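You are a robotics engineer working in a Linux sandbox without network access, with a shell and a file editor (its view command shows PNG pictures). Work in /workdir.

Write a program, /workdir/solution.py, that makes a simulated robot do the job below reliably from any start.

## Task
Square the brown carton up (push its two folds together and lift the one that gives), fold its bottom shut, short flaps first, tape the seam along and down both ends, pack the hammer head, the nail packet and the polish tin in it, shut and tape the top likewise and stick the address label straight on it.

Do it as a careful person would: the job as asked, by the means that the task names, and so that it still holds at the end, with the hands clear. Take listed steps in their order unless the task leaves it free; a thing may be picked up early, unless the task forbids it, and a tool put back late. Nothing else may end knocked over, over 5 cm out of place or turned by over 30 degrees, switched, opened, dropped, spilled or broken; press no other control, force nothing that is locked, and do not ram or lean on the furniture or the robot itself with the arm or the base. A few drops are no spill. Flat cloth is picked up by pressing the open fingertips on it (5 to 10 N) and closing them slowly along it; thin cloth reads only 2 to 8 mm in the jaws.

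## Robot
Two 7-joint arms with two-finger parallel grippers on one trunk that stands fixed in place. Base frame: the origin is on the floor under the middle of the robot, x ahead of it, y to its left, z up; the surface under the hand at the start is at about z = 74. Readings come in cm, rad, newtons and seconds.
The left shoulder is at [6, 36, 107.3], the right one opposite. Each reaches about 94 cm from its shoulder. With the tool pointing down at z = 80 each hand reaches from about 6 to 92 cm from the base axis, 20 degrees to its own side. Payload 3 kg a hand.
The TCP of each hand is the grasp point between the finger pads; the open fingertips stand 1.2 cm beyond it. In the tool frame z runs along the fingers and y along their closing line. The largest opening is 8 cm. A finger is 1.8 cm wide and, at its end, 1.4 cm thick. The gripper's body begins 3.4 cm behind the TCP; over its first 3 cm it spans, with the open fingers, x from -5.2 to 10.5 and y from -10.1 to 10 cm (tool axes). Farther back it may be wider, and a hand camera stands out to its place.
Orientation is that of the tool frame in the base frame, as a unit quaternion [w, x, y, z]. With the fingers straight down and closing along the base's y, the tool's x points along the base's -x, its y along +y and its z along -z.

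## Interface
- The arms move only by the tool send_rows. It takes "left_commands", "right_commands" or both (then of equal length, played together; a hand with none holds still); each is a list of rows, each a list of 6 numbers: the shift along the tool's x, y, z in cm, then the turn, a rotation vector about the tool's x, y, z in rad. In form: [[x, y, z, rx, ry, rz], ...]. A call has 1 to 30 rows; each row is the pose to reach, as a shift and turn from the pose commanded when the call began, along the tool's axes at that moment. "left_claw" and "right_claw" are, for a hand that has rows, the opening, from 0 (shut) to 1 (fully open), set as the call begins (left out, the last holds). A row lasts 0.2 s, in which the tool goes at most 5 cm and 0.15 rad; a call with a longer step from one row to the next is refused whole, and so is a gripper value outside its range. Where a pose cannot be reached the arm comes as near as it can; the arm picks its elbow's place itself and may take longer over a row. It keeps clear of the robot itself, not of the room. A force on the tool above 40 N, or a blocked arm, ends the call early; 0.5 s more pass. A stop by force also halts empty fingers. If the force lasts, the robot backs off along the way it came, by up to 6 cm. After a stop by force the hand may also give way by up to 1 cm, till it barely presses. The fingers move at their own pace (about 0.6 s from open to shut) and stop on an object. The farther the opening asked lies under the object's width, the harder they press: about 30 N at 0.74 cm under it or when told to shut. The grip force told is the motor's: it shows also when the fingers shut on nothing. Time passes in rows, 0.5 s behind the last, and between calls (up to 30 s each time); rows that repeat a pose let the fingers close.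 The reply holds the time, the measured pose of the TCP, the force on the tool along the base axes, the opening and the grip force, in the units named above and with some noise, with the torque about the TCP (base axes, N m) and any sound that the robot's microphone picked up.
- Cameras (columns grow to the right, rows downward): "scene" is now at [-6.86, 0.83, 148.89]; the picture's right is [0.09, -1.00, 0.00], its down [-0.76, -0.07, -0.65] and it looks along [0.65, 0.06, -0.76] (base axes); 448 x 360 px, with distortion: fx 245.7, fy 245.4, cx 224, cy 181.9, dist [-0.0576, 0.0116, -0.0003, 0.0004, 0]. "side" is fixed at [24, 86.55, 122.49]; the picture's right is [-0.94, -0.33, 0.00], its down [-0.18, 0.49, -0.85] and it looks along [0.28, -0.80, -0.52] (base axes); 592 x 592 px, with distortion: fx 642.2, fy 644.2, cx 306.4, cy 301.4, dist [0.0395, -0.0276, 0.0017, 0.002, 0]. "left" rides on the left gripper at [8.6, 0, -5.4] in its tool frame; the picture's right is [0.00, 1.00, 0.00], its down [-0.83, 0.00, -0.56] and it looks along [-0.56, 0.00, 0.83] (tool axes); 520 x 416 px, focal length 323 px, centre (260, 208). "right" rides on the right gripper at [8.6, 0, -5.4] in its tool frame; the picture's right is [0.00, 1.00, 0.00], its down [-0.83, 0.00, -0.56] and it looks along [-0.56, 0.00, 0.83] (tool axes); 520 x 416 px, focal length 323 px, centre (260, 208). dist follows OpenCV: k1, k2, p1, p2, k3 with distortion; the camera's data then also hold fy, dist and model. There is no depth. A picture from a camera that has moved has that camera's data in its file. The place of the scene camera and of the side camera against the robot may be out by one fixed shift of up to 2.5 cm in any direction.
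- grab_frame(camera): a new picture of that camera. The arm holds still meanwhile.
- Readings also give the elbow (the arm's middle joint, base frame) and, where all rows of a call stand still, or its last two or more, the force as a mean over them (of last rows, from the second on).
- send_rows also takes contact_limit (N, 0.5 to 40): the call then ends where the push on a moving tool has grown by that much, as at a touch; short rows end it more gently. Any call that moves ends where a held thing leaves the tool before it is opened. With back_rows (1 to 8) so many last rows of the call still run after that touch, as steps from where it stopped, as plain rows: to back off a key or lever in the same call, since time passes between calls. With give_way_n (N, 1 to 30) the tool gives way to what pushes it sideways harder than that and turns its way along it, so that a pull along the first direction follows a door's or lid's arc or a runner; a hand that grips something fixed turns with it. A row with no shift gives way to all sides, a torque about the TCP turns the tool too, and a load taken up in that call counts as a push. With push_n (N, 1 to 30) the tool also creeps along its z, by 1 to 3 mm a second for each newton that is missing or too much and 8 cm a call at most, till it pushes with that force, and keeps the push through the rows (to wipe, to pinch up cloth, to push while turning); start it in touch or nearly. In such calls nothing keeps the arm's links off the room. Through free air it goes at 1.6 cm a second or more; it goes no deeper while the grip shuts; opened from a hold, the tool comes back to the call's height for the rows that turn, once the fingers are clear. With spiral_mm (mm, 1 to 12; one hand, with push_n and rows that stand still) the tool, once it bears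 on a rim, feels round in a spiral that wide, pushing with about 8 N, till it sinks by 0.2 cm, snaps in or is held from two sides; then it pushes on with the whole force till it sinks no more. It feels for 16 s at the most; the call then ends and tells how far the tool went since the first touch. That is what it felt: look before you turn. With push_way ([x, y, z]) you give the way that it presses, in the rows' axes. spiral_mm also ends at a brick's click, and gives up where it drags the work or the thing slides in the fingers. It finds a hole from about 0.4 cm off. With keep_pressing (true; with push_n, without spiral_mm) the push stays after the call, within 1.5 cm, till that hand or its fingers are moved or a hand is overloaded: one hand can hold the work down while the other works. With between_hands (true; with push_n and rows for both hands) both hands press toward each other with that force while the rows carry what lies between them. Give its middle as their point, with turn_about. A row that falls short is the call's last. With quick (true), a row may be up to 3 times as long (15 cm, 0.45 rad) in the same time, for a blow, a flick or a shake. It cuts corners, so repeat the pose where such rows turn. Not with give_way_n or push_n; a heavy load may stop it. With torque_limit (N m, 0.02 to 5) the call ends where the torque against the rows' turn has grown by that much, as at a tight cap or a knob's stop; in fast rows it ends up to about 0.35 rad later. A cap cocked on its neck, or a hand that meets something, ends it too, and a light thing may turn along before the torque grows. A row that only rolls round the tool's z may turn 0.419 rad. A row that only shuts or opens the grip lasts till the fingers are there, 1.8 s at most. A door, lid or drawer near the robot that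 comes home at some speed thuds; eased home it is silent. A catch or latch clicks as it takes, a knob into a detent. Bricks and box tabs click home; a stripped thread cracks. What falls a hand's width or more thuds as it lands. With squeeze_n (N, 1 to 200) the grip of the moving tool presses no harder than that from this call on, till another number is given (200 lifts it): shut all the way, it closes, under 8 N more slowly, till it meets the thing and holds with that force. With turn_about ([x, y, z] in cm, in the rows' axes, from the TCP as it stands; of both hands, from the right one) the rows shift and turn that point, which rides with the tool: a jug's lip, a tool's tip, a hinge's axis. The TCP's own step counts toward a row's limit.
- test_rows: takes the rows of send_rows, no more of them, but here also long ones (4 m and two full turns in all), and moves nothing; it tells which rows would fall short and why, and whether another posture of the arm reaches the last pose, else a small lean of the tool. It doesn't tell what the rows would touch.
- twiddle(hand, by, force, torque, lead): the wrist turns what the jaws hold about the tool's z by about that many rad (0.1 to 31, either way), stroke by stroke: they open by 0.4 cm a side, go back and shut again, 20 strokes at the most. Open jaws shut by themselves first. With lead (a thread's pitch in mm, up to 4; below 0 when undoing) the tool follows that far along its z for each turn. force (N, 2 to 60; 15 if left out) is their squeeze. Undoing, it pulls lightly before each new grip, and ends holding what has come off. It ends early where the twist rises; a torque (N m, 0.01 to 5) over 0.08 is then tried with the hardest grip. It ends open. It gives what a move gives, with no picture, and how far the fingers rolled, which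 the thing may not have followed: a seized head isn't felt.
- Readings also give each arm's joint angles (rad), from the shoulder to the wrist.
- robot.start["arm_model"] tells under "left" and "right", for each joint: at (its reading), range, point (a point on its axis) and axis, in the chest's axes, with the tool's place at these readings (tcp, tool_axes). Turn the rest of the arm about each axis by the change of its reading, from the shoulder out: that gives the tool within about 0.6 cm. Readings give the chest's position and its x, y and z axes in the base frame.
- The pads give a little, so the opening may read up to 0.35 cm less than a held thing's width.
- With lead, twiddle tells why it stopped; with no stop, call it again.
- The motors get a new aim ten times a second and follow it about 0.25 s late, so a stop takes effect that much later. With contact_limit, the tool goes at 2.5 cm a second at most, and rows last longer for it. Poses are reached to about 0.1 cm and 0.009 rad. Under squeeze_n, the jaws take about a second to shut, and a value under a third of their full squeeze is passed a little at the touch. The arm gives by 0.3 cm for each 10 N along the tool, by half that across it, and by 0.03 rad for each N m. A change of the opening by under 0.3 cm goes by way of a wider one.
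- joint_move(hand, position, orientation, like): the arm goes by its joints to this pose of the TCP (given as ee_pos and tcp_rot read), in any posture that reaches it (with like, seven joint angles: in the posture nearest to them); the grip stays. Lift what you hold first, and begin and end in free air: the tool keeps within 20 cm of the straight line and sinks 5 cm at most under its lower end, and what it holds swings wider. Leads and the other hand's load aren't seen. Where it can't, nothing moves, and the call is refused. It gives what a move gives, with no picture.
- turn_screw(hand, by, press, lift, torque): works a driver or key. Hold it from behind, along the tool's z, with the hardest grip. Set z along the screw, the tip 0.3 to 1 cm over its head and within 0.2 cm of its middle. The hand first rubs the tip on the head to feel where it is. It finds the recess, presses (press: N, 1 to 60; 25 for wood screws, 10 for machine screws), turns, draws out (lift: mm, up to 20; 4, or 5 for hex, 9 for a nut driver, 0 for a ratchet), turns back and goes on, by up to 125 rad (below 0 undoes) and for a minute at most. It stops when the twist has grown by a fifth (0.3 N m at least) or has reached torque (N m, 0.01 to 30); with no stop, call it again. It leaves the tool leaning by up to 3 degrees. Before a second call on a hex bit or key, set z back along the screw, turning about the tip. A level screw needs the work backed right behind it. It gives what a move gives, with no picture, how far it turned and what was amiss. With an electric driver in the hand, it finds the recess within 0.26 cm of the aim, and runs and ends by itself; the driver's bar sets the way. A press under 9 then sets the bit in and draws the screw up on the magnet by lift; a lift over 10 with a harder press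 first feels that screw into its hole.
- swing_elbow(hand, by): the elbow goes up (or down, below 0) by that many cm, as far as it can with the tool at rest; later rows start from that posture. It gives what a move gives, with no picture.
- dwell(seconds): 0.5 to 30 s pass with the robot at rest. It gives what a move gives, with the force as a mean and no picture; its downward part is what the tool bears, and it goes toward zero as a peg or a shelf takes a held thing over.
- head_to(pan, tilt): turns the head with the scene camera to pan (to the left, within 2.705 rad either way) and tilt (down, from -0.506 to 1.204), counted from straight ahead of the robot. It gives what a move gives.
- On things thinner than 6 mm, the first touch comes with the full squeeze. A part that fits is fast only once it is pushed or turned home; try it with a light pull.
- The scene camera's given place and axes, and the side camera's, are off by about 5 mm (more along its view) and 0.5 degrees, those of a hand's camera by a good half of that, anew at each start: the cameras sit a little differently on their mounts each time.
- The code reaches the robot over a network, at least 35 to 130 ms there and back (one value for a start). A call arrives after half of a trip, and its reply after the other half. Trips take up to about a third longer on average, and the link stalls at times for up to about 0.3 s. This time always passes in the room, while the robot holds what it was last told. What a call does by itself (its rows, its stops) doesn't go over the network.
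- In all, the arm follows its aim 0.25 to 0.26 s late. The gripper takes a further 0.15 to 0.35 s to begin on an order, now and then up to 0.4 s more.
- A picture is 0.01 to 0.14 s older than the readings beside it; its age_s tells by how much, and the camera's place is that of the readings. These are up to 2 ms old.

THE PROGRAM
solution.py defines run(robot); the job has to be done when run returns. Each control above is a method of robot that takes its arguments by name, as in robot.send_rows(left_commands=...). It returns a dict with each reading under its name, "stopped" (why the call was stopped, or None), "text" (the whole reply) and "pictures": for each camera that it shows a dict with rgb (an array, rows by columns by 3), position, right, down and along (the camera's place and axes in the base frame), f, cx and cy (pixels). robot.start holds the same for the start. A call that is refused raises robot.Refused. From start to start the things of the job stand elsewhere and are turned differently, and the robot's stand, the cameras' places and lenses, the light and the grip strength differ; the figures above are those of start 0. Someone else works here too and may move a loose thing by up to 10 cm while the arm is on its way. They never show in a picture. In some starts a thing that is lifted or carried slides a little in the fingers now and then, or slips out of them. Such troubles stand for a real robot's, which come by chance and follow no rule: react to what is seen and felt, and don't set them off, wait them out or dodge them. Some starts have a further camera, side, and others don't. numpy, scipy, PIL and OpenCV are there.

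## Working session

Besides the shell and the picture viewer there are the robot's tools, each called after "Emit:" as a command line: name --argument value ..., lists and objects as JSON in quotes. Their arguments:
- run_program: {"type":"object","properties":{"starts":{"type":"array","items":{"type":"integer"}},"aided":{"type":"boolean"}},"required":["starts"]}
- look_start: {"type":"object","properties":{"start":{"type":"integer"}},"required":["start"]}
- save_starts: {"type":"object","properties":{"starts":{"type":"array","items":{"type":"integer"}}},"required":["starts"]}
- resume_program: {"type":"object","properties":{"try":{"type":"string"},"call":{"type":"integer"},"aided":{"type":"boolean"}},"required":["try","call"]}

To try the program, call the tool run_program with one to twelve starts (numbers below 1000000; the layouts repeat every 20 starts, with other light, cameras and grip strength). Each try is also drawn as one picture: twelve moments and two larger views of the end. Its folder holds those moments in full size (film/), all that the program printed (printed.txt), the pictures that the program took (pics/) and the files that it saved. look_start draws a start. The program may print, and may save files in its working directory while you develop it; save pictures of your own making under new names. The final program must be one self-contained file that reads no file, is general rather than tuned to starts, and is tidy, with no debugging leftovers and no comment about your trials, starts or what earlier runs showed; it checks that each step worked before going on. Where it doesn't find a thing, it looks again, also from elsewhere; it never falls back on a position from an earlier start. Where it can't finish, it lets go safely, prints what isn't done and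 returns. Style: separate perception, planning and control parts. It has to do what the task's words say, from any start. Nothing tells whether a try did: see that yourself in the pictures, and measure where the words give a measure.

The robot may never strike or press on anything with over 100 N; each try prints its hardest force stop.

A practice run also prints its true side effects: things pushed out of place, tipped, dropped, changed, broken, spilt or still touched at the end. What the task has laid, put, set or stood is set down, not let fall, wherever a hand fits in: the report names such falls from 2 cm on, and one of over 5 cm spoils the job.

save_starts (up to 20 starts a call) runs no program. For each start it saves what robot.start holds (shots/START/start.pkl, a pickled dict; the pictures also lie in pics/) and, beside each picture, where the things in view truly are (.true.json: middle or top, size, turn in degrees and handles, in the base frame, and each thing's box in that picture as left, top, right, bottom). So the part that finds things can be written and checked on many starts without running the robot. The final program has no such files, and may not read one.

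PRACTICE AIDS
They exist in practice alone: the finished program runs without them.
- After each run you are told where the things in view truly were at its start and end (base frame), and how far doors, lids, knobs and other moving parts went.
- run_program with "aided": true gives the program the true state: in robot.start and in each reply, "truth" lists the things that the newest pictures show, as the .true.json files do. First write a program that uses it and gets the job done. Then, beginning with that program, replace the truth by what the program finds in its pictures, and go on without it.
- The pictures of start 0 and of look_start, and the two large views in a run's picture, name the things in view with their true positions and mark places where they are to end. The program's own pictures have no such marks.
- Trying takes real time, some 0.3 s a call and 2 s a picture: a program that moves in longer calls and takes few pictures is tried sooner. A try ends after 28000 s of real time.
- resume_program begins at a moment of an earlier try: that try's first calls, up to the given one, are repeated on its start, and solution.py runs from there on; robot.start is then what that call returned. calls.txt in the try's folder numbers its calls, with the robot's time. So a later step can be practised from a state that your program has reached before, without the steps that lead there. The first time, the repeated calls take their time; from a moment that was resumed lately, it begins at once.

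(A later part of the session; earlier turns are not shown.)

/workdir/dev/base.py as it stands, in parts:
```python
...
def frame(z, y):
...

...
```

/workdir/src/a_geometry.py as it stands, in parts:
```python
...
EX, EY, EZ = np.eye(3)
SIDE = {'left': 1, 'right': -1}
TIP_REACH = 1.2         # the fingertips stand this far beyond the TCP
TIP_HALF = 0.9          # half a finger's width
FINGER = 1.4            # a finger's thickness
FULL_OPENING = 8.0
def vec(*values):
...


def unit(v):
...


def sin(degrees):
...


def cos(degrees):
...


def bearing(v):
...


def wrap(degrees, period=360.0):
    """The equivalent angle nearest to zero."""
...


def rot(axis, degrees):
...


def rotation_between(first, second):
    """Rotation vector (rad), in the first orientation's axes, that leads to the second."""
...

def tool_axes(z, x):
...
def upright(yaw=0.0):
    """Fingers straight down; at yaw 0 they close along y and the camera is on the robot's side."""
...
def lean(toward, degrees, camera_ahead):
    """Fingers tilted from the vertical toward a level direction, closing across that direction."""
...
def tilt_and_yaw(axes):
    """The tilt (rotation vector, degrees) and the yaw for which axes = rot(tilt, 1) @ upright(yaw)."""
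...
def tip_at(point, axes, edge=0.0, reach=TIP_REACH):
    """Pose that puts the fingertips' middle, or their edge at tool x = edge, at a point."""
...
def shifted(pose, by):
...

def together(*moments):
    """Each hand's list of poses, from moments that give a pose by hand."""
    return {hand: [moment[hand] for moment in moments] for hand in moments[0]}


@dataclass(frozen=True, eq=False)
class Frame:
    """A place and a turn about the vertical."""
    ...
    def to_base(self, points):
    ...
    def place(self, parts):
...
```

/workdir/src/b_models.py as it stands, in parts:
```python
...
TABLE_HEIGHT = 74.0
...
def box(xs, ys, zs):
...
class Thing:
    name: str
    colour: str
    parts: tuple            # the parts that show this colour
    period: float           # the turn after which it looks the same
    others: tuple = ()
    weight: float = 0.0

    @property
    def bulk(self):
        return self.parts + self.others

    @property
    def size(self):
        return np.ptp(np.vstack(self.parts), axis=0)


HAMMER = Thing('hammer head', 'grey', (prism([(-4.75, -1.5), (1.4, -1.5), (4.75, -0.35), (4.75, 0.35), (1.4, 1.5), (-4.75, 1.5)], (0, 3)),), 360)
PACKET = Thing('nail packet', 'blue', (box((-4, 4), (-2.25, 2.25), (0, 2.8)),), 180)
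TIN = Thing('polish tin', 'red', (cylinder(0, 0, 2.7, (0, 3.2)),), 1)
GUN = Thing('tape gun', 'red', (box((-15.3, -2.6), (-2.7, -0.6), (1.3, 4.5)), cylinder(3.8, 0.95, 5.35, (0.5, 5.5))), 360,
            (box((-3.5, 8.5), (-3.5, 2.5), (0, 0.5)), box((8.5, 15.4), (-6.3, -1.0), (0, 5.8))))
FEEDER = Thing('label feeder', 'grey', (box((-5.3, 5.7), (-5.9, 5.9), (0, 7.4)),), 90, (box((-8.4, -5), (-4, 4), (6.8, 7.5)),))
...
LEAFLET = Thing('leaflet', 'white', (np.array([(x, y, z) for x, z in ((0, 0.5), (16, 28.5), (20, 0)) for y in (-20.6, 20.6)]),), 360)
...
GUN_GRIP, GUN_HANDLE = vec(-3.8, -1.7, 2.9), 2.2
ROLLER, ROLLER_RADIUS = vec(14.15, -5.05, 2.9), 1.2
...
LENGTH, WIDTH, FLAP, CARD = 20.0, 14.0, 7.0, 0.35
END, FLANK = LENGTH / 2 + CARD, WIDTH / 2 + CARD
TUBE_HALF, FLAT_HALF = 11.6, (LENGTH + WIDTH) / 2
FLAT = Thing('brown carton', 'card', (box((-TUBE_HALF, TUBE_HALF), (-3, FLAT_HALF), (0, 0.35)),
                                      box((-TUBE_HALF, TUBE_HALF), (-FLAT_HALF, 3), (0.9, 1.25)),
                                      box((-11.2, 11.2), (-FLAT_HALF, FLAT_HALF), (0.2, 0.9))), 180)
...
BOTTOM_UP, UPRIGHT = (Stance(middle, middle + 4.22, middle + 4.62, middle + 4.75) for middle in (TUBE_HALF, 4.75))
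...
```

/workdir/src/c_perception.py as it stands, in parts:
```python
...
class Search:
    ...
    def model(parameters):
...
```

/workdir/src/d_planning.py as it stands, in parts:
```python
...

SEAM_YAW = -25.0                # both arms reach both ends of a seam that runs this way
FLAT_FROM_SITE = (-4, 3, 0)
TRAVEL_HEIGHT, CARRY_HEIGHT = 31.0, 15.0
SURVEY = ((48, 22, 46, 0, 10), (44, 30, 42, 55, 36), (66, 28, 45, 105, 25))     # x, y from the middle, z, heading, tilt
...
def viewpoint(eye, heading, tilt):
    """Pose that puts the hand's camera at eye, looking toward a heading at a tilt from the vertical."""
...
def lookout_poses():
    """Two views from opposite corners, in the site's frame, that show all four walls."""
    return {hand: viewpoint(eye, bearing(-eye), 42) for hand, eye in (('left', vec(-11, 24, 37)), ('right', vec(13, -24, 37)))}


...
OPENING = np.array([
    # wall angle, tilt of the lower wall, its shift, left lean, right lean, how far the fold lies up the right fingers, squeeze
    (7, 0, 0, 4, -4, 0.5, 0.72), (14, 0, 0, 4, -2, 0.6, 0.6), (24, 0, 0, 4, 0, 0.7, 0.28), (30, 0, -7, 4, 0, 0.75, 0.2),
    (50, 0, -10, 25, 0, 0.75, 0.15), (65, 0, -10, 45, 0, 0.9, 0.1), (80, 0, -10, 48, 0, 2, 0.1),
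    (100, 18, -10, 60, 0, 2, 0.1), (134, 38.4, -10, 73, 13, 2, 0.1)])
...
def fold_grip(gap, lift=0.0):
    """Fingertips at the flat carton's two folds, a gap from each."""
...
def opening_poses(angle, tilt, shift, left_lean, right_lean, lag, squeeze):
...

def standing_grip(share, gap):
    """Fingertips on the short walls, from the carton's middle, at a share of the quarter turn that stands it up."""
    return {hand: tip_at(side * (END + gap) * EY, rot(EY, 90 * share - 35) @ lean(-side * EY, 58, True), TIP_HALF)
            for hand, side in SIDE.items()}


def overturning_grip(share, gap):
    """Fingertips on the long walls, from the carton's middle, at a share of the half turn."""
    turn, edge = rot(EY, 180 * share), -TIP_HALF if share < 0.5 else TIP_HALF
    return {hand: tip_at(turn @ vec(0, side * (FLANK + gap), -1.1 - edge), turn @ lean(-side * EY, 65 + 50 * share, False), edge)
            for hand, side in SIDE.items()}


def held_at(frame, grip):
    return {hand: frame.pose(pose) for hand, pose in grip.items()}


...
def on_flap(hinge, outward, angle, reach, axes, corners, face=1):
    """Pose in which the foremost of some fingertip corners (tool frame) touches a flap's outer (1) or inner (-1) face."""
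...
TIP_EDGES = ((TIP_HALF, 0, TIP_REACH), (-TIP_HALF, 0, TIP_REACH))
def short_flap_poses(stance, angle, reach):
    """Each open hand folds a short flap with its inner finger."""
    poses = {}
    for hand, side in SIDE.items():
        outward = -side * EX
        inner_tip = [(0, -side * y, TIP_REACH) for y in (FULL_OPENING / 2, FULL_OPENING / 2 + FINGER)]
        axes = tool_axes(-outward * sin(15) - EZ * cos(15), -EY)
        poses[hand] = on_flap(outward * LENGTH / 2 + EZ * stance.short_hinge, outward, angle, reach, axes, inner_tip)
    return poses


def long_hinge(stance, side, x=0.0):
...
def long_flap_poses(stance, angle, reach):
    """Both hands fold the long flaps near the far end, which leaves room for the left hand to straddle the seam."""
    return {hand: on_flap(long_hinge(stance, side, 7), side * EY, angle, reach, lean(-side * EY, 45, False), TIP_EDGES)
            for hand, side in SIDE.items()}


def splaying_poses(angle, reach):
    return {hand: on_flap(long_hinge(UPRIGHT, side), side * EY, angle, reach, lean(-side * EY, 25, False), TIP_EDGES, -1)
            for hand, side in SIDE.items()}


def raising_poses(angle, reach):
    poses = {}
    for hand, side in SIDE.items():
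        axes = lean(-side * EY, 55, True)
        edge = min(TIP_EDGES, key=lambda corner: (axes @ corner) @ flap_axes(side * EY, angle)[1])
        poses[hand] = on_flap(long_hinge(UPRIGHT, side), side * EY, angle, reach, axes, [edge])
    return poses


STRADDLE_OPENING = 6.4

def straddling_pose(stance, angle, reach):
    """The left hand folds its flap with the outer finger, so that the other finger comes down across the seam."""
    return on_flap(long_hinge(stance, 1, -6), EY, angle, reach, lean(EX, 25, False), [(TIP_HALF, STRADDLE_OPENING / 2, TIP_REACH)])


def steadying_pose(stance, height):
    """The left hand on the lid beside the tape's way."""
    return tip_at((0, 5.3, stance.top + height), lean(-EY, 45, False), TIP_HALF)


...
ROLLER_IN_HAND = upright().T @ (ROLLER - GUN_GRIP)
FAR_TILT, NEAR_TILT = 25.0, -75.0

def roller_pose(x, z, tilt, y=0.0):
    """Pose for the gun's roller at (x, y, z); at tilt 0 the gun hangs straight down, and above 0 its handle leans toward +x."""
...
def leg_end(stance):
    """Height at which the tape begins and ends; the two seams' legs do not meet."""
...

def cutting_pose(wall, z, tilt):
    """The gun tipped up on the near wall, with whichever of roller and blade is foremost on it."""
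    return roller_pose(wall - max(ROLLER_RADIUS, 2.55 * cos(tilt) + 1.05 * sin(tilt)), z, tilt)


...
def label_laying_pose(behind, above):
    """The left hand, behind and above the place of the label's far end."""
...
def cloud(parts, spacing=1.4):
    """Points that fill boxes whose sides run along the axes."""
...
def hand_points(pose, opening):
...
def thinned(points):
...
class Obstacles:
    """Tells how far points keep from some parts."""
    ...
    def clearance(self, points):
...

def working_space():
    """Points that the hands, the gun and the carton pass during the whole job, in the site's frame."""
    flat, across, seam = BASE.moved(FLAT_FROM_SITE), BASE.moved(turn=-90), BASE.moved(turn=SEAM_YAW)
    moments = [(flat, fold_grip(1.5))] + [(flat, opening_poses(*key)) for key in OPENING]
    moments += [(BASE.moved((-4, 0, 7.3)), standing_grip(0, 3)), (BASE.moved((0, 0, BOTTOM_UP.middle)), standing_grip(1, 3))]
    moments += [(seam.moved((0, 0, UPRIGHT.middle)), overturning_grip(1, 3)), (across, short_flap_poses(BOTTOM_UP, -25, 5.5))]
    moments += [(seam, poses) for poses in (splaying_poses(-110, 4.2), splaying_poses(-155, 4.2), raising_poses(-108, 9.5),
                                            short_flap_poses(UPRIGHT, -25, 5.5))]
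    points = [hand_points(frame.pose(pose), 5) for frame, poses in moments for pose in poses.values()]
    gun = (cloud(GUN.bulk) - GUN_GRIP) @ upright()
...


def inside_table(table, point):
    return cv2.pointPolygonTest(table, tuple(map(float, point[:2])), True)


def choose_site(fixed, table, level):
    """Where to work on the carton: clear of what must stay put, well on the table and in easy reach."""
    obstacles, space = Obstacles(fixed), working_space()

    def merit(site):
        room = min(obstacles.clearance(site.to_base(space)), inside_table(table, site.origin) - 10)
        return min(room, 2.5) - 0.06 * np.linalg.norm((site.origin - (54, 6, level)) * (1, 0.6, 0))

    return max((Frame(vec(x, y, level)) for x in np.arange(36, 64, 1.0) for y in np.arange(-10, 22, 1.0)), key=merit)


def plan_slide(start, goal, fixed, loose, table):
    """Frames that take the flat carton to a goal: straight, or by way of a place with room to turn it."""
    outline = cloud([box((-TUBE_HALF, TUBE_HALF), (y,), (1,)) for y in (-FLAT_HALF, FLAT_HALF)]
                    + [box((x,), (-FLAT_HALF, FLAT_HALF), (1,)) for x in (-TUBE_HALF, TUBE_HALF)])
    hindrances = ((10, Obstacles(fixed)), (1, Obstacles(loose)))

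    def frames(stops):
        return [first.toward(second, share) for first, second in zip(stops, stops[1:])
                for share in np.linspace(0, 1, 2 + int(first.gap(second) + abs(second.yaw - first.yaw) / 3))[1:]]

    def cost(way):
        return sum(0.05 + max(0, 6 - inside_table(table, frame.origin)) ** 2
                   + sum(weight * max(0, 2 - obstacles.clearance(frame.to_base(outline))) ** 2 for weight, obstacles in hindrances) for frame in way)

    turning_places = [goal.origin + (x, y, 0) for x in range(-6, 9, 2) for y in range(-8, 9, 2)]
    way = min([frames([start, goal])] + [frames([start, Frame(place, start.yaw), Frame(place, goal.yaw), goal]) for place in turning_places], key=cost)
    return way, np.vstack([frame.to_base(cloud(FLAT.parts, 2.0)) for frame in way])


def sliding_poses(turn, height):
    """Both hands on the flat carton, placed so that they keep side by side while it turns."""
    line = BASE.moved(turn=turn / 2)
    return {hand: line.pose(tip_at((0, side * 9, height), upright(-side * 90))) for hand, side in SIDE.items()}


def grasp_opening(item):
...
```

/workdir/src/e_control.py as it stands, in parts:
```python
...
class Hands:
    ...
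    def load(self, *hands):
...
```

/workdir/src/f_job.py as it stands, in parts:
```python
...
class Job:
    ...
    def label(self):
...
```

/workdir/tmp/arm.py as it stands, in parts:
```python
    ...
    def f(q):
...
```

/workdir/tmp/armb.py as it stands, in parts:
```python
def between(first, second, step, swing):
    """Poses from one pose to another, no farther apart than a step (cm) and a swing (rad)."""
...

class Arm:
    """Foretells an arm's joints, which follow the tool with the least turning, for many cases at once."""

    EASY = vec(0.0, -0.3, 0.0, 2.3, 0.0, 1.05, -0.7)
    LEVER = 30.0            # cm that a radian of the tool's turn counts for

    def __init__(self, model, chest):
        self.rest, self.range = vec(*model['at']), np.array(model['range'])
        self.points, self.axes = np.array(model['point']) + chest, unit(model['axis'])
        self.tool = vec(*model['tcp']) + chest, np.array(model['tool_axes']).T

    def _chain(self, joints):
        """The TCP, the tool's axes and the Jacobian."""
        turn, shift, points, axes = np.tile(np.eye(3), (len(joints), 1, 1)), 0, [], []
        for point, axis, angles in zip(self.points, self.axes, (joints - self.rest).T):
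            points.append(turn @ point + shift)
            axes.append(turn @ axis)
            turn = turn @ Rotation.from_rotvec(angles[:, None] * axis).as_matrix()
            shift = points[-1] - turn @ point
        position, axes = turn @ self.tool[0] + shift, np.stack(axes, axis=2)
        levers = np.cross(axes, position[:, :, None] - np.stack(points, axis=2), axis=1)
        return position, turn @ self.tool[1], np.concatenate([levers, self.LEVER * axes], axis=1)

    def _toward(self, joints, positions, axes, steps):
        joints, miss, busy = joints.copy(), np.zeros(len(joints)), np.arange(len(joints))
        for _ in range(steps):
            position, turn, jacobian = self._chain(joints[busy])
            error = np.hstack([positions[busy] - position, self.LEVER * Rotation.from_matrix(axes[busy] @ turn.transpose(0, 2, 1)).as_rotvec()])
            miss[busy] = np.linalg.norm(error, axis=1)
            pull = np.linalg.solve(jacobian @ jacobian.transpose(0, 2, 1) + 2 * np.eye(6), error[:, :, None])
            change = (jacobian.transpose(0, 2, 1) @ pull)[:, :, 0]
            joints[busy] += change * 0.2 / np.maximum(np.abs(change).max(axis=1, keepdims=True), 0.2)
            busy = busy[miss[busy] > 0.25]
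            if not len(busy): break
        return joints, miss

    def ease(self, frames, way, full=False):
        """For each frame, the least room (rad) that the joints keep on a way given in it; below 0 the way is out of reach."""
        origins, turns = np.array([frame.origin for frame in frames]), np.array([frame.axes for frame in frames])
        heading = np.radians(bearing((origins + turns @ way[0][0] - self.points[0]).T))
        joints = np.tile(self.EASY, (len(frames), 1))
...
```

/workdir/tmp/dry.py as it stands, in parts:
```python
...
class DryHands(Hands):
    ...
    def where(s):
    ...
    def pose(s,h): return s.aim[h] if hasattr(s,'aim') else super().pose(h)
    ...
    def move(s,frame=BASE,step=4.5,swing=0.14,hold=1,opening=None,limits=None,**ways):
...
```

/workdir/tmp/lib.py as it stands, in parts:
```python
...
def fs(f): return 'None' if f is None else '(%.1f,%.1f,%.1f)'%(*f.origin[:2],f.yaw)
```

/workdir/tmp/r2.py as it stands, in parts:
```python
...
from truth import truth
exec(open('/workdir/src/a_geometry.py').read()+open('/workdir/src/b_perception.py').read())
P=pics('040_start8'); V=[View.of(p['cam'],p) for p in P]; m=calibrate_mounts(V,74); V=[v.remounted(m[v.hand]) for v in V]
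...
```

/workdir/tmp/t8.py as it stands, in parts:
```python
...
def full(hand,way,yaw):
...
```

```bash
cd /workdir && python - <<'E'
import re
p='src/a_geometry.py'; s=open(p).read()
s=s.replace('''def together(*moments):''','''def between(first, second, share):
    turn = Rotation.from_rotvec(share * rotation_between(first[1], second[1])).as_matrix()
    return first[0] + (second[0] - first[0]) * share, first[1] @ turn


def steps_needed(first, second, step, swing):
    """The number of steps from one pose to another, if none is longer than a step (cm) or a swing (rad)."""
    distance, turn = np.linalg.norm(second[0] - first[0]), np.linalg.norm(rotation_between(first[1], second[1]))
    return int(np.ceil(max(distance / step, turn / swing) - 1e-6))


def filled_in(way, step, swing):
    return way[:1] + [between(*pair, share) for pair in zip(way, way[1:])
                      for share in np.linspace(0, 1, 1 + steps_needed(*pair, step, swing))[1:]]


def together(*moments):''')
open(p,'w').write(s)

p='src/b_models.py'; s=open(p).read()
s=s.replace('''@dataclass(frozen=True, eq=False)
class Thing:''','''class Arm:
    """Foretells the joints of an arm, which follow the tool with the least turning, for many cases at once."""

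    EASY = vec(0.0, -0.3, 0.0, 2.3, 0.0, 1.05, -0.7)
    LEVER = 30.0            # cm that a radian of the tool's turn counts for

    def __init__(self, model, chest):
        self.rest, self.range = vec(*model['at']), np.array(model['range'])
        self.points, self.axes = np.array(model['point']) + chest, unit(model['axis'])
        self.tool = vec(*model['tcp']) + chest, np.array(model['tool_axes']).T

    def ease(self, frames, way):
        """For each frame, the least room (rad) that the joints keep on a way given in it; below 0 it is out of reach."""
        origins, turns = np.array([frame.origin for frame in frames]), np.array([frame.axes for frame in frames])
        heading = bearing((origins + turns @ way[0][0] - self.points[0]).T)
        yaw = tilt_and_yaw(way[0][1])[1] + np.array([frame.yaw for frame in frames])
        joints = np.tile(self.EASY, (len(frames), 1))
        joints[:, 0], joints[:, 6] = np.radians(-heading), np.radians(heading - yaw)
        joints, _ = self._follow(joints, origins + turns @ way[0][0], turns @ way[0][1], 30)
        joints[:, 6] = self.EASY[6] + wrap(joints[:, 6] - self.EASY[6], 2 * np.pi)
        room = np.full(len(frames), np.inf)
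        for position, axes in filled_in(way, 4.0, 0.15):
            joints, arrived = self._follow(joints, origins + turns @ position, turns @ axes, 8)
            free = np.minimum(joints - self.range[:, 0], self.range[:, 1] - joints).min(axis=1)
            room = np.minimum(room, np.where(arrived, free, -1.0))
        return room

    def _follow(self, joints, positions, axes, steps):
        """The joints after some steps toward poses, and whether they are there."""
        joints, away = joints.copy(), np.ones(len(joints), bool)
        while steps and away.any():
            position, turn, jacobian = self._chain(joints[away])
            twist = Rotation.from_matrix(axes[away] @ turn.transpose(0, 2, 1)).as_rotvec()
            error = np.hstack([positions[away] - position, self.LEVER * twist])
            pull = np.linalg.solve(jacobian @ jacobian.transpose(0, 2, 1) + 2 * np.eye(6), error[:, :, None])
            change = (jacobian.transpose(0, 2, 1) @ pull)[:, :, 0]
            joints[away] += change * 0.2 / np.maximum(np.abs(change).max(axis=1, keepdims=True), 0.2)
            away[away] = np.linalg.norm(error, axis=1) > 0.25
            steps -= 1
        return joints, ~away

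    def _chain(self, joints):
        """The TCP, the tool's axes and the Jacobian."""
        turn, shift, points, axes = np.tile(np.eye(3), (len(joints), 1, 1)), 0, [], []
        for point, axis, angles in zip(self.points, self.axes, (joints - self.rest).T):
            points.append(turn @ point + shift)
            axes.append(turn @ axis)
            turn = turn @ Rotation.from_rotvec(angles[:, None] * axis).as_matrix()
            shift = points[-1] - turn @ point
        position, axes = turn @ self.tool[0] + shift, np.stack(axes, axis=2)
        levers = np.cross(axes, position[:, :, None] - np.stack(points, axis=2), axis=1)
        return position, turn @ self.tool[1], np.concatenate([levers, self.LEVER * axes], axis=1)


@dataclass(frozen=True, eq=False)
class Thing:''').replace('''    weight: float = 0.0
''','')
open(p,'w').write(s)

p='src/d_planning.py'; s=open(p).read()
s=s.replace('''SEAM_YAW = -25.0                # both arms reach both ends of a seam that runs this way
FLAT_FROM_SITE = (-4, 3, 0)
''','''LYING_PLACE, STANDING_PLACE = vec(0, -3, 0), vec(4, -3, 0)      # from where the carton lay flat
''')
s=s.replace('''    """Two views from opposite corners, in the site's frame, that show all four walls."""
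    return {hand: viewpoint(eye, bearing(-eye), 42) for hand, eye in (('left', vec(-11, 24, 37)), ('right', vec(13, -24, 37)))}
''','''    """Two views from opposite corners that show all four walls."""
    return {hand: viewpoint(eye, bearing(-eye), 42) for hand, eye in (('left', vec(-9, 24, 37)), ('right', vec(13, -24, 37)))}


def end_viewpoint(stance, end):
    """The right hand's view of the far (1) or the near (-1) end."""
    eye = vec(21 * end, -17, stance.top + 19)
    return viewpoint(eye, bearing(END * end * EX - eye), 42)
''')
s=s.replace('''    """Each open hand folds a short flap with its inner finger."""
    poses = {}
    for hand, side in SIDE.items():
        outward = -side * EX
        inner_tip = [(0, -side * y, TIP_REACH) for y in (FULL_OPENING / 2, FULL_OPENING / 2 + FINGER)]
        axes = tool_axes(-outward * sin(15) - EZ * cos(15), -EY)
''','''    """Each open hand folds a short flap with its inner finger: the bottom's with the seam across, the top's with it ahead."""
    poses, tilt = {}, np.interp(angle, (0, 60), (0 if stance is UPRIGHT else 15, 15))
    for hand, side in SIDE.items():
        outward, camera = (side * EX, side * EY) if stance is UPRIGHT else (-side * EX, -EY)
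        axes = tool_axes(-outward * sin(tilt) - EZ * cos(tilt), camera)
        inner_tip = [(0, -np.sign(axes[:, 1] @ outward) * y, TIP_REACH) for y in (FULL_OPENING / 2, FULL_OPENING / 2 + FINGER)]
''')
s=s.replace('''    return {hand: on_flap(long_hinge(UPRIGHT, side), side * EY, angle, reach, lean(-side * EY, 25, False), TIP_EDGES, -1)
''','''    tilt = np.interp(angle, (-120, -30), (10, 25))
    return {hand: on_flap(long_hinge(UPRIGHT, side), side * EY, angle, reach, lean(-side * EY, tilt, False), TIP_EDGES, -1)
''')
s=s.replace('long_hinge(stance, 1, -6), EY, angle, reach, lean(EX, 25, False)','long_hinge(stance, 1, -7), EY, angle, reach, lean(EX, 6, False)')
s=s.replace('''def steadying_pose(stance, height):
    """The left hand on the lid beside the tape's way."""
    return tip_at((0, 5.3, stance.top + height), lean(-EY, 45, False), TIP_HALF)
''','''def steadying_way(stance):
    """The left hand goes from astride the seam to a place on the lid beside the tape's way."""
    beside = tip_at((0, 5.3, stance.top), lean(-EY, 45, False), TIP_HALF)
    astride = straddling_pose(stance, 90, 3.8)
    return [shifted(astride, 3 * EZ), shifted(beside, (-5, 4, 4)), shifted(beside, 2 * EZ), shifted(beside, 0.4 * EZ)]
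''')
s=s.replace('FAR_TILT, NEAR_TILT = 25.0, -75.0','FAR_TILT, TOP_TILT, NEAR_TILT = 3.0, -5.0, -72.0')
s=s.replace('''def cutting_pose(''','''def taping_keys(stance):
    """The outline of the roller's way as (x, z, tilt, y): in from the right, down the far end, over the top, down the near end, out."""
    x, top, low = END + ROLLER_RADIUS, stance.top, leg_end(stance)
    return [(x + 1, top + 4, FAR_TILT, -12), (x + 1, top + 2, FAR_TILT), (x + 0.8, low, FAR_TILT), (x, top + 1, TOP_TILT), (5, top + 1, TOP_TILT),
            (-END, top + 1, -35), (-x, top, NEAR_TILT), (-x, low, NEAR_TILT), (-x - 1, low, -35),
            (-x - 3, low, -35), (-x - 3, top + 3, -35), (-6, top + 3, -35, -14)]


def cutting_pose(''')
a=s.index('def working_space():'); b=s.index('def plan_slide(')
s=s[:a]+'''def inside_table(table, point):
    return cv2.pointPolygonTest(table, tuple(map(float, point[:2])), True)


class Work:
    """A part of the job, in its own frame: the hands' ways, the space that they and their loads pass, and where the carton stands."""

    def __init__(self, moves, loads, footprint):
        self.ways = [(hand, [(way[0][0] + 12 * EZ, upright(tilt_and_yaw(way[0][1])[1]))] + way) for move in moves for hand, way in move.items()]
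        points = np.vstack([hand_points(pose, 5) for _, way in self.ways for pose in filled_in(way[1:], 3.0, 0.2)] + loads)
        self.space = thinned(points[(points[:, 2] < 9.5) | (points[:, 0] > 10 + 0.5 * points[:, 2])])
        self.footprint = footprint

    def room(self, frame, obstacles, table):
        support = min(inside_table(table, corner) for corner in frame.to_base(self.footprint))
        return min(obstacles.clearance(frame.to_base(self.space)), support + 1)

    def best_frame(self, arms, obstacles, table, yaws, cost):
        """Where the work has most room both on the table and in the joints; cost(frame) tells good places apart."""
        frames = [Frame(vec(x, y, TABLE_HEIGHT), yaw) for x in range(36, 66, 3) for y in range(-6, 22, 3) for yaw in yaws]
        for refined in (False, True):
            room = np.minimum([self.room(frame, obstacles, table) for frame in frames], 2.5) / 2.5
            frames, room = zip(*[pair for pair in zip(frames, room) if pair[1] > room.max() - 1])
            ease = np.minimum(np.min([arms[hand].ease(frames, way) for hand, way in self.ways], axis=0), 0.25) / 0.25
            best = frames[np.argmax(np.minimum(room, ease) + 0.2 * (room + ease) - [cost(frame) for frame in frames])]
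            if not refined:
                frames = [Frame(best.origin + (x, y, 0), best.yaw + turn) for x, y, turn in box(range(-2, 3), range(-2, 3), (-2.5, 0, 2.5))]
        return best


def squaring_work():
    """From the flat carton to its short bottom flaps."""
    lying, standing = Frame(LYING_PLACE + FLANK * EZ), Frame(STANDING_PLACE + BOTTOM_UP.middle * EZ)
    moves = [together(fold_grip(1.5), *[opening_poses(*key) for key in OPENING]),
             together(held_at(lying, standing_grip(0, 3)), *[held_at(standing, standing_grip(1, gap)) for gap in (0, 4)]),
             together(*[held_at(Frame(STANDING_PLACE, -90), short_flap_poses(BOTTOM_UP, *key)) for key in ((-25, 5.5), (90, 3.3), (165, 3.2))])]
    tube = box((-TUBE_HALF, TUBE_HALF + STANDING_PLACE[0]), (-END - 3, END - 3), (0, 10))
    return Work(moves, [cloud(FLAT.parts), cloud([tube, tube * (0.8, 1, 0.5) + (0, -5, 2)])], box((-7, 11.5), (-17, 17), (0,)))


def seam_work():
    """From the long bottom flaps to the label."""
    moves, loads = [lookout_poses_moves := together(lookout_poses())], []
    gun = (cloud(GUN.bulk) - GUN_GRIP) @ upright()
    for stance in (BOTTOM_UP, UPRIGHT):
        folding = together(*[long_flap_poses(stance, *key) for key in ((-45, 6), (93, 4))])
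        taping = [roller_pose(*key) for key in taping_keys(stance)]
        folding['left'] += [long_flap_poses(stance, -10, 8)['left'], straddling_pose(stance, -10, 8), *steadying_way(stance)]
        moves += [folding, {'right': taping}]
        loads += [position + gun @ axes.T for position, axes in taping]
    moves += [together(*[held_at(Frame(height * EZ), overturning_grip(*key)) for height, *key in (
                  (BOTTOM_UP.middle, 0, 3), (17, 0, 0), (17, 0.3, 0), (17, 0.7, 0), (15, 1, 0), (UPRIGHT.middle, 1, 0), (UPRIGHT.middle, 1, 4))]),
              together(*[splaying_poses(*key) for key in ((10, 6), (-50, 4.2), (-110, 4.2), (-155, 4.2))]),
              together(*[raising_poses(*key) for key in ((-106, 9), (-106, 6.2), (-50, 6), (10, 5))]),
              together(*[short_flap_poses(UPRIGHT, *key) for key in ((-15, 5.5), (30, 4.5), (90, 3.3), (140, 3.2))]),
              {'left': [label_laying_pose(5.9, 8), label_laying_pose(7.8, 3.5)]}]
    loads += [cloud([box((-END, END), (-FLANK - 3, FLANK + 3), (0, 3)), box((-END, END), (-FLANK - FLAP, FLANK + FLAP), (5, 9))])]
    return Work(moves, loads, box((-END, END), (-FLANK, FLANK), (0,)))


'''.replace('[lookout_poses_moves := together(lookout_poses())]','[together(lookout_poses())]')+s[b:]
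open(p,'w').write(s)
E
cat > tmp/t10.py <<'E'
exec(open('/workdir/tmp/lib.py').read())
from arm import M,CH
A={h:Arm(M[h],CH) for h in SIDE}
LAY=pickle.load(open('/workdir/tmp/layouts.pkl','rb')); TH={t.name:t for t in (HAMMER,PACKET,TIN,GUN,FEEDER,LEAFLET,FLAT)}
t=time.time(); W1,W2=squaring_work(),seam_work(); print(len(W1.space),len(W2.space),time.time()-t)
def world(k):
    P=LAY[k]; d=P['d']; pl={TH[n]:Frame(vec(*P[n][0],74),P[n][1]) for n in TH}
    return pl,np.float32(box((33.5+d[0],103+d[0]),(-50+d[1],66+d[1]),(0,))[[0,1,3,2],None,:2])
if __name__=='__main__':
  for k in map(int,sys.argv[1:]):
    pl,table=world(k); O={t:Obstacles(pl[t].place(t.bulk)) for t in pl}; fixed=Obstacles([p for t in (GUN,FEEDER,LEAFLET) for p in pl[t].place(t.bulk)])
    for W,yaws,pref in ((W1,(-15,-10,-5,0),pl[FLAT].origin),(W2,(-5,0,5,10),vec(53,10,74))):
        t=time.time(); f=W.best_frame(A,fixed,table,yaws,lambda F:0.005*np.linalg.norm(F.origin-pref))
        E=[(A[h].ease([f],w)[0],h[0]+str(i)) for i,(h,w) in enumerate(W.ways)]
        print(k,fs(f),' '.join('%s %.1f'%(t.name.split()[-1][:4],c) for t in pl if t is not FLAT and (c:=O[t].clearance(f.to_base(W.space)))<2.5),'|',' '.join('%s %.2f'%(n,e) for e,n in E if e<0.2),'| %.0fs'%(time.time()-t),flush=True)
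E
(OMP_NUM_THREADS=1 python tmp/t10.py 0 7 12 13 > tmp/o1.txt 2>&1 &  OMP_NUM_THREADS=1 python tmp/t10.py 10 15 19 11 > tmp/o2.txt 2>&1; wait); cat tmp/o1.txt tmp/o2.txt
```

```text
12360 9659 0.47487711906433105
0 (42.0,12.0,-2.5) pack 1.0 gun 0.8 | r3 0.13 | 5s
0 (50.0,6.0,7.5) gun 0.1 | r4 0.00 l5 0.20 r7 -0.02 l12 0.05 r13 0.05 l16 0.18 | 8s
7 (38.0,15.0,2.5) head 1.2 pack -1.4 feed 0.7 | l0 0.04 l2 0.04 r3 0.13 l4 0.19 | 6s
7 (50.0,-2.0,-5.0) gun 0.3 feed -0.4 leaf 2.3 | r4 -0.06 r7 -0.02 l12 0.18 r13 0.05 | 8s
12 (35.0,6.0,-15.0) gun 0.2 feed 0.1 | l0 0.18 r1 0.03 l2 0.17 r3 -0.00 r5 0.07 | 7s
12 (46.0,1.0,-5.0) gun -0.6 feed -0.4 leaf 0.3 | r4 -0.08 r7 -0.09 l12 0.17 r13 -0.00 | 9s
13 (36.0,3.0,-10.0) head -0.2 tin -0.3 gun 0.7 feed 0.4 | l0 0.19 r1 0.04 l2 0.11 r3 0.03 r5 0.11 | 6s
13 (47.0,0.0,-7.5) gun -0.2 feed -0.4 leaf 1.7 | r4 -0.09 r7 -0.10 r13 -0.03 | 9s
12360 9659 0.4467589855194092
10 (57.0,7.0,-2.5) head -0.9 gun 0.8 | r3 0.13 | 5s
10 (62.0,13.0,7.5) head 0.5 pack 2.2 | r1 -1.00 r4 -1.00 r7 -1.00 r13 -0.06 | 8s
15 (38.0,6.0,-12.5) head -0.9 gun 0.8 feed 1.3 | r1 0.11 r3 0.12 r5 0.17 | 6s
15 (46.0,2.0,-2.5) gun -0.3 feed 1.2 | r4 -0.08 r7 -0.07 l12 0.13 r13 0.01 | 8s
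19 (38.0,6.0,-12.5) pack -0.7 gun 0.8 feed 0.8 | r1 0.11 r3 0.12 r5 0.17 | 7s
19 (46.0,2.0,-2.5) gun -0.3 feed 0.3 leaf 1.0 | r4 -0.08 r7 -0.07 l12 0.13 r13 0.01 | 9s
11 (40.0,5.0,-12.5) head 0.5 gun 1.5 feed 1.7 | r1 0.14 r3 0.14 | 6s
11 (50.0,-1.0,-5.0) gun 0.6 feed 1.6 leaf 1.8 | r4 -0.04 r7 -0.04 l12 0.20 r13 0.03 | 9s
```

```bash
cd /workdir && cat > tmp/t11.py <<'E'
exec(open('/workdir/tmp/t10.py').read().split("if __name__")[0])
def detail(h,f,way,trace=False):
    a=A[h]; frames=[f]; origins, turns = np.array([f.origin]), np.array([f.axes])
    heading = bearing((origins + turns @ way[0][0] - a.points[0]).T); yaw = tilt_and_yaw(way[0][1])[1] + f.yaw
    q = np.tile(a.EASY, (1, 1)); q[:, 0], q[:, 6] = np.radians(-heading), np.radians(heading - yaw)
    q,_=a._follow(q, origins + turns @ way[0][0], turns @ way[0][1], 30); q[:, 6] = a.EASY[6] + wrap(q[:, 6] - a.EASY[6], 2 * np.pi); worst=(9,)
    for i in range(len(way)-1):
        for p,R in filled_in(way[i:i+2],4,.15):
            q,ok=a._follow(q,origins+turns@p,turns@R,8); m=np.minimum(q-a.range[:,0],a.range[:,1]-q)[0]
            worst=min(worst,(m.min() if ok[0] else -1,i,m.argmin()+1))
        if trace: print('   ',i,q[0],'%.2f'%m.min())
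    return worst
def report(W,f,k,lim=0.2):
    pl,table=world(k); print(k,fs(f))
    for i,(h,w) in enumerate(W.ways):
        e=detail(h,f,w); o=' ease %.2f key %d j%d'%e if e[0]<lim else ''
        for t in (GUN,FEEDER,LEAFLET):
            O=Obstacles(pl[t].place(t.bulk)); c=[O.clearance(hand_points(f.pose(p),5)) for p in w[1:]]
            if min(c)<2: o+=' %s %.1f key %d'%(t.name,min(c),np.argmin(c))
        if o: print('  ',h[0],i,o)
if __name__=='__main__':
    report(W2,Frame(vec(50,6,74),7.5),0); report(W2,Frame(vec(46,10,74),5),12); report(W2,Frame(vec(52,4,74),0),7); report(W2,Frame(vec(59,10,74),0),10)
    detail('right',Frame(vec(50,6,74),7.5),W2.ways[7][1],True); detail('right',Frame(vec(50,6,74),7.5),W2.ways[13][1],True)
    report(W1,Frame(vec(42,12,74),-2.5),0); report(W1,Frame(vec(38,3,74),-10),12); report(W1,Frame(vec(41,-3,74),-10),7)
E
python tmp/t11.py
```

```text
12360 9659 0.4898502826690674
0 (50.0,6.0,7.5)
   r 4  ease 0.00 key 0 j7
   l 5  ease 0.20 key 5 j4
   r 6  tape gun 1.7 key 1
   r 7  ease -0.02 key 0 j7
   r 9  tape gun -0.1 key 6
   l 12  ease 0.05 key 0 j7
   r 13  ease 0.05 key 0 j7 tape gun 0.6 key 0
   l 16  ease 0.18 key 0 j7
12 (46.0,10.0,5.0)
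   l 2  ease 0.13 key 5 j4
   r 4  ease -0.14 key 0 j7
   l 5  ease 0.19 key 3 j4 label feeder -0.5 key 7
   r 7  ease -0.15 key 0 j7
   l 8  label feeder -1.4 key 6
   r 9  tape gun 1.2 key 0
   l 12  ease 0.10 key 0 j7 label feeder -1.6 key 0
   r 13  ease -0.10 key 0 j7 tape gun 0.5 key 0
   l 14  leaflet 0.5 key 3
   l 16  ease -0.29 key 1 j6
7 (52.0,4.0,0.0)
   r 4  ease -0.06 key 0 j7
   l 5  label feeder -0.3 key 1
   r 7  ease -0.07 key 0 j7
   l 8  label feeder -2.0 key 6
   r 9  tape gun 0.2 key 0
   l 12  label feeder -1.2 key 0
   r 13  ease -0.03 key 0 j7 tape gun -0.2 key 0
   l 14  leaflet 1.0 key 3
10 (59.0,10.0,0.0)
   r 4  ease -1.84 key 6 j4
   r 7  ease -1.82 key 11 j4
   r 13  ease -0.16 key 0 j7
    0 [-0.59  0.91  1.05  1.7   1.01  1.03  1.04] 0.82
    1 [-0.35  1.01  1.05  1.6   1.06  0.85  1.01] 0.72
    2 [-0.32  1.11  1.    1.58  1.04  0.85  0.92] 0.62
    3 [-0.44  0.98  1.12  1.75  1.1   0.8   0.79] 0.75
    4 [-0.57  0.91  1.23  1.99  1.22  0.74  0.66] 0.82
    5 [-0.97  0.93  1.63  2.66  1.76  0.54 -0.44] 0.38
    6 [-0.75  0.85  1.32  2.8   1.96  0.78 -1.5 ] 0.23
    7 [-0.61  0.92  1.12  2.74  1.9   0.82 -1.58] 0.29
    8 [-0.85  0.89  1.44  2.68  1.81  0.65 -0.61] 0.36
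    9 [-0.86  0.89  1.46  2.72  1.86  0.66 -0.66] 0.32
    10 [-1.07  0.88  1.79  2.75  1.9   0.56 -0.48] 0.28
    11 [-1.51  0.91  1.71  2.76  1.14  0.74  0.06] 0.28
    0 [-0.66  0.82  0.94  2.29  0.82  0.46  0.77] 0.75
    1 [-0.62  0.82  0.97  2.28  0.85  0.42  0.79] 0.75
    2 [-0.68  0.68  1.07  2.32  0.89  0.48  0.87] 0.71
    3 [-0.58  0.7   1.1   2.29  0.93  0.4   0.92] 0.75
0 (42.0,12.0,-2.5)
   r 3  ease 0.13 key 0 j7 tape gun 0.7 key 2
12 (38.0,3.0,-10.0)
   l 0  label feeder 0.2 key 0
   r 1  ease 0.09 key 5 j4 tape gun 1.3 key 0
   l 2  label feeder 1.8 key 2
   r 3  ease 0.08 key 0 j4 tape gun -0.8 key 2
   r 5  ease 0.16 key 1 j4
7 (41.0,-3.0,-10.0)
   r 1  ease 0.09 key 5 j4 tape gun 1.9 key 0
   r 3  ease 0.07 key 0 j4 tape gun -0.5 key 2
   r 5  ease 0.19 key 0 j4
```

```bash
cd /workdir && python - <<'E'
p='src/d_planning.py'; s=open(p).read()
a=s.index('def standing_grip('); b=s.index('def held_at(')
s=s[:a]+'''def standing_grip(share, gap):
    """Fingertips on the short walls, from the carton's middle, at a share of the quarter turn that stands it up."""
    turn = rot(EY, 90 * share)
    return {hand: tip_at(turn @ vec(-1.8, side * (END + gap), 2.2), turn @ rot(EY, -43) @ lean(-side * EY, 58, True), TIP_HALF)
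            for hand, side in SIDE.items()}


def overturning_grip(share, gap):
    """Fingertips on the long walls, from the carton's middle, at a share of the half turn; they roll on the walls to stay off the table."""
    turn, tilt = rot(EY, 180 * share), np.interp(share, (0, 0.2, 0.8, 1), (40, 72, 108, 126))
    edge = TIP_HALF * np.sign(tilt - 90)
    return {hand: tip_at(turn @ vec(0, side * (FLANK + gap), -1.3 - edge), turn @ lean(-side * EY, tilt, False), edge)
            for hand, side in SIDE.items()}


'''+s[b:]
s=s.replace('axes = lean(-side * EY, 55, True)','axes = lean(-side * EY, np.interp(angle, (-90, -40), (42, 55)), True)')
s=s.replace('''        self.ways = [(hand, [(way[0][0] + 12 * EZ, upright(tilt_and_yaw(way[0][1])[1]))] + way) for move in moves for hand, way in move.items()]
        points = np.vstack([hand_points(pose, 5) for _, way in self.ways for pose in filled_in(way[1:], 3.0, 0.2)] + loads)
''','''        self.ways = [(hand, [(vec(0, 16 * SIDE[hand], 30), upright()), *way]) for move in moves for hand, way in move.items()]
        points = np.vstack([hand_points(pose, 5) for _, way in self.ways for pose in filled_in(way[1:], 3.0, 0.2)] + loads)
''')
s=s.replace('''together(held_at(lying, standing_grip(0, 3)), *[held_at(standing, standing_grip(1, gap)) for gap in (0, 4)]),''','''together(held_at(lying, standing_grip(0, 2)), held_at(standing, standing_grip(1, 1.5))),''')
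s=s.replace('''(BOTTOM_UP.middle, 0, 3), (17, 0, 0), (17, 0.3, 0), (17, 0.7, 0), (15, 1, 0), (UPRIGHT.middle, 1, 0), (UPRIGHT.middle, 1, 4))]),''','''(BOTTOM_UP.middle, 0, 1.5), (17.5, 0, 0), (17.5, 0.2, 0), (17, 0.5, 0), (16, 0.8, 0), (15, 1, 0), (UPRIGHT.middle, 1, 1))]),''')
s=s.replace('((-106, 9), (-106, 6.2), (-50, 6), (10, 5))','((-104, 8.2), (-104, 6.2), (-50, 6), (10, 5))')
open(p,'w').write(s)
E
cat >> tmp/t11.py <<'E'
E
python - <<'E'
exec(open('/workdir/tmp/t11.py').read().split("if __name__")[0])
for k in (12,7,13,19):
    pl,table=world(k); fixed=Obstacles([p for t in (GUN,FEEDER,LEAFLET) for p in pl[t].place(t.bulk)])
    for W,yaws,pref in ((W1,(-15,-10,-5,0),pl[FLAT].origin),(W2,(-5,0,5,10),vec(53,10,74))):
        f=W.best_frame(A,fixed,table,yaws,lambda F:0.005*np.linalg.norm(F.origin-pref)); report(W,f,k); print('   room %.1f'%W.room(f,fixed,table))
E
```

```text
Traceback (most recent call last):
  File "<stdin>", line 1, in <module>
  File "<string>", line 1
    exec(open('/workdir/tmp/t10.py').read().split("
                                                  ^
SyntaxError: unterminated string literal (detected at line 1)
```

```bash
cd /workdir && python - <<'E'
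a=open('tmp/t10.py').read().split("if __name__")[0]; b=open('tmp/t11.py').read().split('\n',1)[1].split("if __name__")[0]
open('tmp/site.py','w').write(a+b)
E
mv tmp/site.py tmp/sites.py; cat > tmp/t12.py <<'E'
exec(open('/workdir/tmp/sites.py').read())
for k in map(int,sys.argv[1:]):
    pl,table=world(k); fixed=Obstacles([p for t in (GUN,FEEDER,LEAFLET) for p in pl[t].place(t.bulk)])
    for W,yaws,pref in ((W1,(-15,-10,-5,0),pl[FLAT].origin),(W2,(-5,0,5,10),vec(53,10,74))):
        f=W.best_frame(A,fixed,table,yaws,lambda F:0.005*np.linalg.norm(F.origin-pref)); report(W,f,k); print('   room %.1f'%W.room(f,fixed,table),flush=True)
E
(OMP_NUM_THREADS=1 python tmp/t12.py 0 7 12 13 > tmp/o1.txt 2>&1 &  OMP_NUM_THREADS=1 python tmp/t12.py 10 15 19 11 > tmp/o2.txt 2>&1; wait); cat tmp/o1.txt tmp/o2.txt
```

```text
11075 7339 0.7739019393920898
0 (43.0,15.0,-2.5)
   r 3  tape gun 1.9 key 1
   room 2.2
0 (51.0,10.0,2.5)
   room 2.2
7 (39.0,0.0,-2.5)
   l 0  ease 0.11 key 5 j7
   r 1  ease 0.14 key 5 j4
   l 2  label feeder 1.3 key 1
   r 3  ease 0.12 key 0 j4 tape gun 0.5 key 1
   room 0.8
7 (49.0,2.0,-2.5)
   r 4  ease 0.01 key 6 j4
   l 5  label feeder 1.3 key 1
   r 7  ease 0.04 key 11 j4
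   l 8  label feeder 0.4 key 0
   l 12  label feeder -0.0 key 0
   room 0.2
12 (35.0,4.0,-5.0)
   l 0  ease 0.11 key 0 j4 label feeder 0.5 key 0
   r 1  ease 0.07 key 5 j4
   l 2  ease 0.08 key 0 j4
   r 3  ease 0.03 key 0 j4 tape gun 0.3 key 1
   r 5  ease 0.16 key 1 j4
   room 0.3
12 (43.0,8.0,5.0)
   l 2  ease 0.01 key 5 j4
   r 4  ease 0.02 key 6 j4
   l 5  ease 0.13 key 3 j4 label feeder 0.9 key 1
   r 7  ease 0.02 key 11 j4
   l 8  ease 0.14 key 0 j4 label feeder 0.4 key 0
   l 12  label feeder 0.1 key 0
   r 13  tape gun 1.5 key 0
   l 16  ease 0.17 key 1 j4
   room 0.0
13 (37.0,3.0,-7.5)
   l 0  label feeder 0.2 key 0
   r 1  ease 0.08 key 5 j4
   l 2  ease 0.18 key 0 j4
   r 3  ease 0.04 key 0 j4 tape gun 0.6 key 1
   r 5  ease 0.17 key 1 j4
   room 0.4
13 (49.0,2.0,-5.0)
   r 4  ease 0.02 key 11 j4
   l 5  label feeder 1.6 key 0
   r 7  ease 0.02 key 11 j4
   l 8  label feeder 1.1 key 0
   l 12  label feeder 0.1 key 0
   r 13  tape gun 1.5 key 0
   l 14  leaflet 0.5 key 3
   room 0.1
11075 7339 0.5728211402893066
10 (59.0,11.0,-2.5)
   r 3  tape gun 1.9 key 1
   room 2.2
10 (61.0,10.0,5.0)
   room 2.5
15 (40.0,6.0,-2.5)
   l 0  label feeder 1.4 key 0
   l 2  ease 0.19 key 0 j4
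   r 3  tape gun 1.5 key 1
   room 1.6
15 (47.0,6.0,0.0)
   r 4  ease 0.06 key 11 j4
   l 5  label feeder 1.6 key 0
   r 7  ease 0.06 key 11 j4
   l 8  label feeder 1.6 key 0
   l 12  label feeder 0.6 key 0
   room 0.7
19 (42.0,4.0,-2.5)
   l 0  label feeder 0.8 key 0
   r 1  tape gun 1.5 key 0
   r 3  tape gun 1.3 key 1
   room 1.0
19 (45.0,8.0,2.5)
   l 2  ease 0.13 key 5 j4
   r 4  ease 0.06 key 11 j4
   l 5  ease 0.19 key 3 j4 label feeder 1.4 key 1
   r 7  ease 0.05 key 11 j4
   l 8  label feeder 0.5 key 0
   l 12  label feeder 0.6 key 0
   room 0.3
11 (39.0,5.0,-2.5)
   l 0  ease 0.19 key 0 j4 label feeder 1.8 key 0
   l 2  ease 0.17 key 0 j4
   r 3  ease 0.17 key 0 j4 tape gun 1.5 key 1
   room 1.6
11 (49.0,6.0,0.0)
   r 4  ease 0.09 key 6 j4
   l 5  label feeder 1.5 key 0
   r 7  ease 0.11 key 11 j4
   l 8  label feeder 1.1 key 0
   l 12  label feeder 0.7 key 0
   room 1.0
```

```bash
cd /workdir && python - <<'E'
p='src/d_planning.py'; s=open(p).read()
a=s.index('def raising_poses('); b=s.index('STRADDLE_OPENING =')
s=s[:a]+'''def raising_poses(angle, reach):
    """The fingers wedge themselves under the spread flaps' edges and lean over as these rise."""
    tilt, upper_side = np.interp(angle, (-85, -40), (32, 55)), [(TIP_HALF, 0, TIP_REACH), (TIP_HALF, 0, TIP_REACH - 2)]
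    return {hand: on_flap(long_hinge(UPRIGHT, side), side * EY, angle, reach, lean(-side * EY, tilt, True), upper_side)
            for hand, side in SIDE.items()}


'''+s[b:]
s=s.replace('''    return {hand: on_flap(long_hinge(stance, side, 7), side * EY, angle, reach, lean(-side * EY, 45, False), TIP_EDGES)
            for hand, side in SIDE.items()}''','''    return {hand: on_flap(long_hinge(stance, side, x), side * EY, angle, reach, lean(-side * EY, tilt, False), TIP_EDGES)
            for hand, side, x, tilt in (('left', 1, 2, 30), ('right', -1, 7.5, 45))}''')
s=s.replace('''    beside = tip_at((0, 5.3, stance.top), lean(-EY, 45, False), TIP_HALF)
    astride = straddling_pose(stance, 90, 3.8)
    return [shifted(astride, 3 * EZ), shifted(beside, (-5, 4, 4)), shifted(beside, 2 * EZ), shifted(beside, 0.4 * EZ)]''','''    beside = tip_at((0, 5.6, stance.top), lean(-EY, 58, True), -TIP_HALF)
    astride = straddling_pose(stance, 90, 3.8)
    return [shifted(astride, 3 * EZ), shifted(beside, (-5, 2, 4)), shifted(beside, 2 * EZ), shifted(beside, 0.4 * EZ)]''')
s=s.replace('(40, 72, 108, 126)','(36, 72, 108, 128)').replace('3.0, -5.0, -72.0','3.0, -5.0, -68.0')
s=s.replace('(-x - 3, low, -35), (-x - 3, top + 3, -35), (-6, top + 3, -35, -14)]','(-x - 2.5, low, -35), (-x - 2.5, top + 3, -30), (4, top + 4, -20, -4)]')
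s=s.replace('((-104, 8.2), (-104, 6.2), (-50, 6), (10, 5))','((-97, 8), (-97, 6.4), (-50, 6), (10, 5.5))')
open(p,'w').write(s)
E
(OMP_NUM_THREADS=1 python tmp/t12.py 7 12 13 > tmp/o1.txt 2>&1 &  OMP_NUM_THREADS=1 python tmp/t12.py 15 19 11 > tmp/o2.txt 2>&1; wait); cat tmp/o1.txt tmp/o2.txt
```

```text
11075 7159 0.8766415119171143
7 (39.0,0.0,-2.5)
   l 0  ease 0.11 key 5 j7
   r 1  ease 0.14 key 5 j4
   l 2  label feeder 1.3 key 1
   r 3  ease 0.12 key 0 j4 tape gun 0.5 key 1
   room 0.8
7 (42.0,11.0,7.5)
   l 0  ease 0.18 key 0 j4
   l 2  ease 0.06 key 6 j4
   r 4  ease 0.07 key 6 j4
   l 5  ease 0.05 key 3 j4
   r 7  ease 0.16 key 6 j4
   l 8  ease 0.06 key 0 j4 label feeder 1.4 key 6
   l 10  ease 0.15 key 0 j4
   l 14  label feeder 0.9 key 3
   l 16  ease 0.10 key 0 j4
   room 0.5
12 (35.0,4.0,-5.0)
   l 0  ease 0.11 key 0 j4 label feeder 0.5 key 0
   r 1  ease 0.07 key 5 j4
   l 2  ease 0.08 key 0 j4
   r 3  ease 0.03 key 0 j4 tape gun 0.3 key 1
   r 5  ease 0.16 key 1 j4
   room 0.3
12 (46.0,5.0,-2.5)
   r 4  ease 0.04 key 6 j5
   r 7  ease 0.12 key 6 j4
   l 8  label feeder 1.4 key 0
   l 12  label feeder 0.2 key 0
   l 14  leaflet 0.6 key 3
   room 0.3
13 (37.0,3.0,-7.5)
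   l 0  label feeder 0.2 key 0
   r 1  ease 0.08 key 5 j4
   l 2  ease 0.18 key 0 j4
   r 3  ease 0.04 key 0 j4 tape gun 0.6 key 1
   r 5  ease 0.17 key 1 j4
   room 0.4
13 (49.0,5.0,-2.5)
   r 4  ease 0.10 key 6 j4
   r 7  ease 0.17 key 6 j4
   l 8  label feeder 0.8 key 6
   l 12  label feeder 0.2 key 0
   l 14  leaflet 0.6 key 3
   room 0.3
11075 7159 0.9406492710113525
15 (40.0,6.0,-2.5)
   l 0  label feeder 1.4 key 0
   l 2  ease 0.19 key 0 j4
   r 3  tape gun 1.5 key 1
   room 1.6
15 (47.0,7.0,0.0)
   r 4  ease 0.10 key 6 j4
   r 7  ease 0.17 key 6 j4
   l 8  label feeder 1.5 key 0
   l 12  label feeder 1.1 key 0
   room 1.0
19 (42.0,4.0,-2.5)
   l 0  label feeder 0.8 key 0
   r 1  tape gun 1.5 key 0
   r 3  tape gun 1.3 key 1
   room 1.0
19 (45.0,9.0,2.5)
   r 4  ease 0.10 key 6 j4
   l 5  ease 0.18 key 3 j4
   r 7  ease 0.18 key 6 j4
   l 8  label feeder 0.8 key 6
   l 12  label feeder 0.8 key 0
   room 0.9
11 (39.0,5.0,-2.5)
   l 0  ease 0.19 key 0 j4 label feeder 1.8 key 0
   l 2  ease 0.17 key 0 j4
   r 3  ease 0.17 key 0 j4 tape gun 1.5 key 1
   room 1.6
11 (49.0,8.0,0.0)
   r 4  ease 0.15 key 6 j4
   l 8  label feeder 1.4 key 0
   l 12  label feeder 0.9 key 0
   room 1.0
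```

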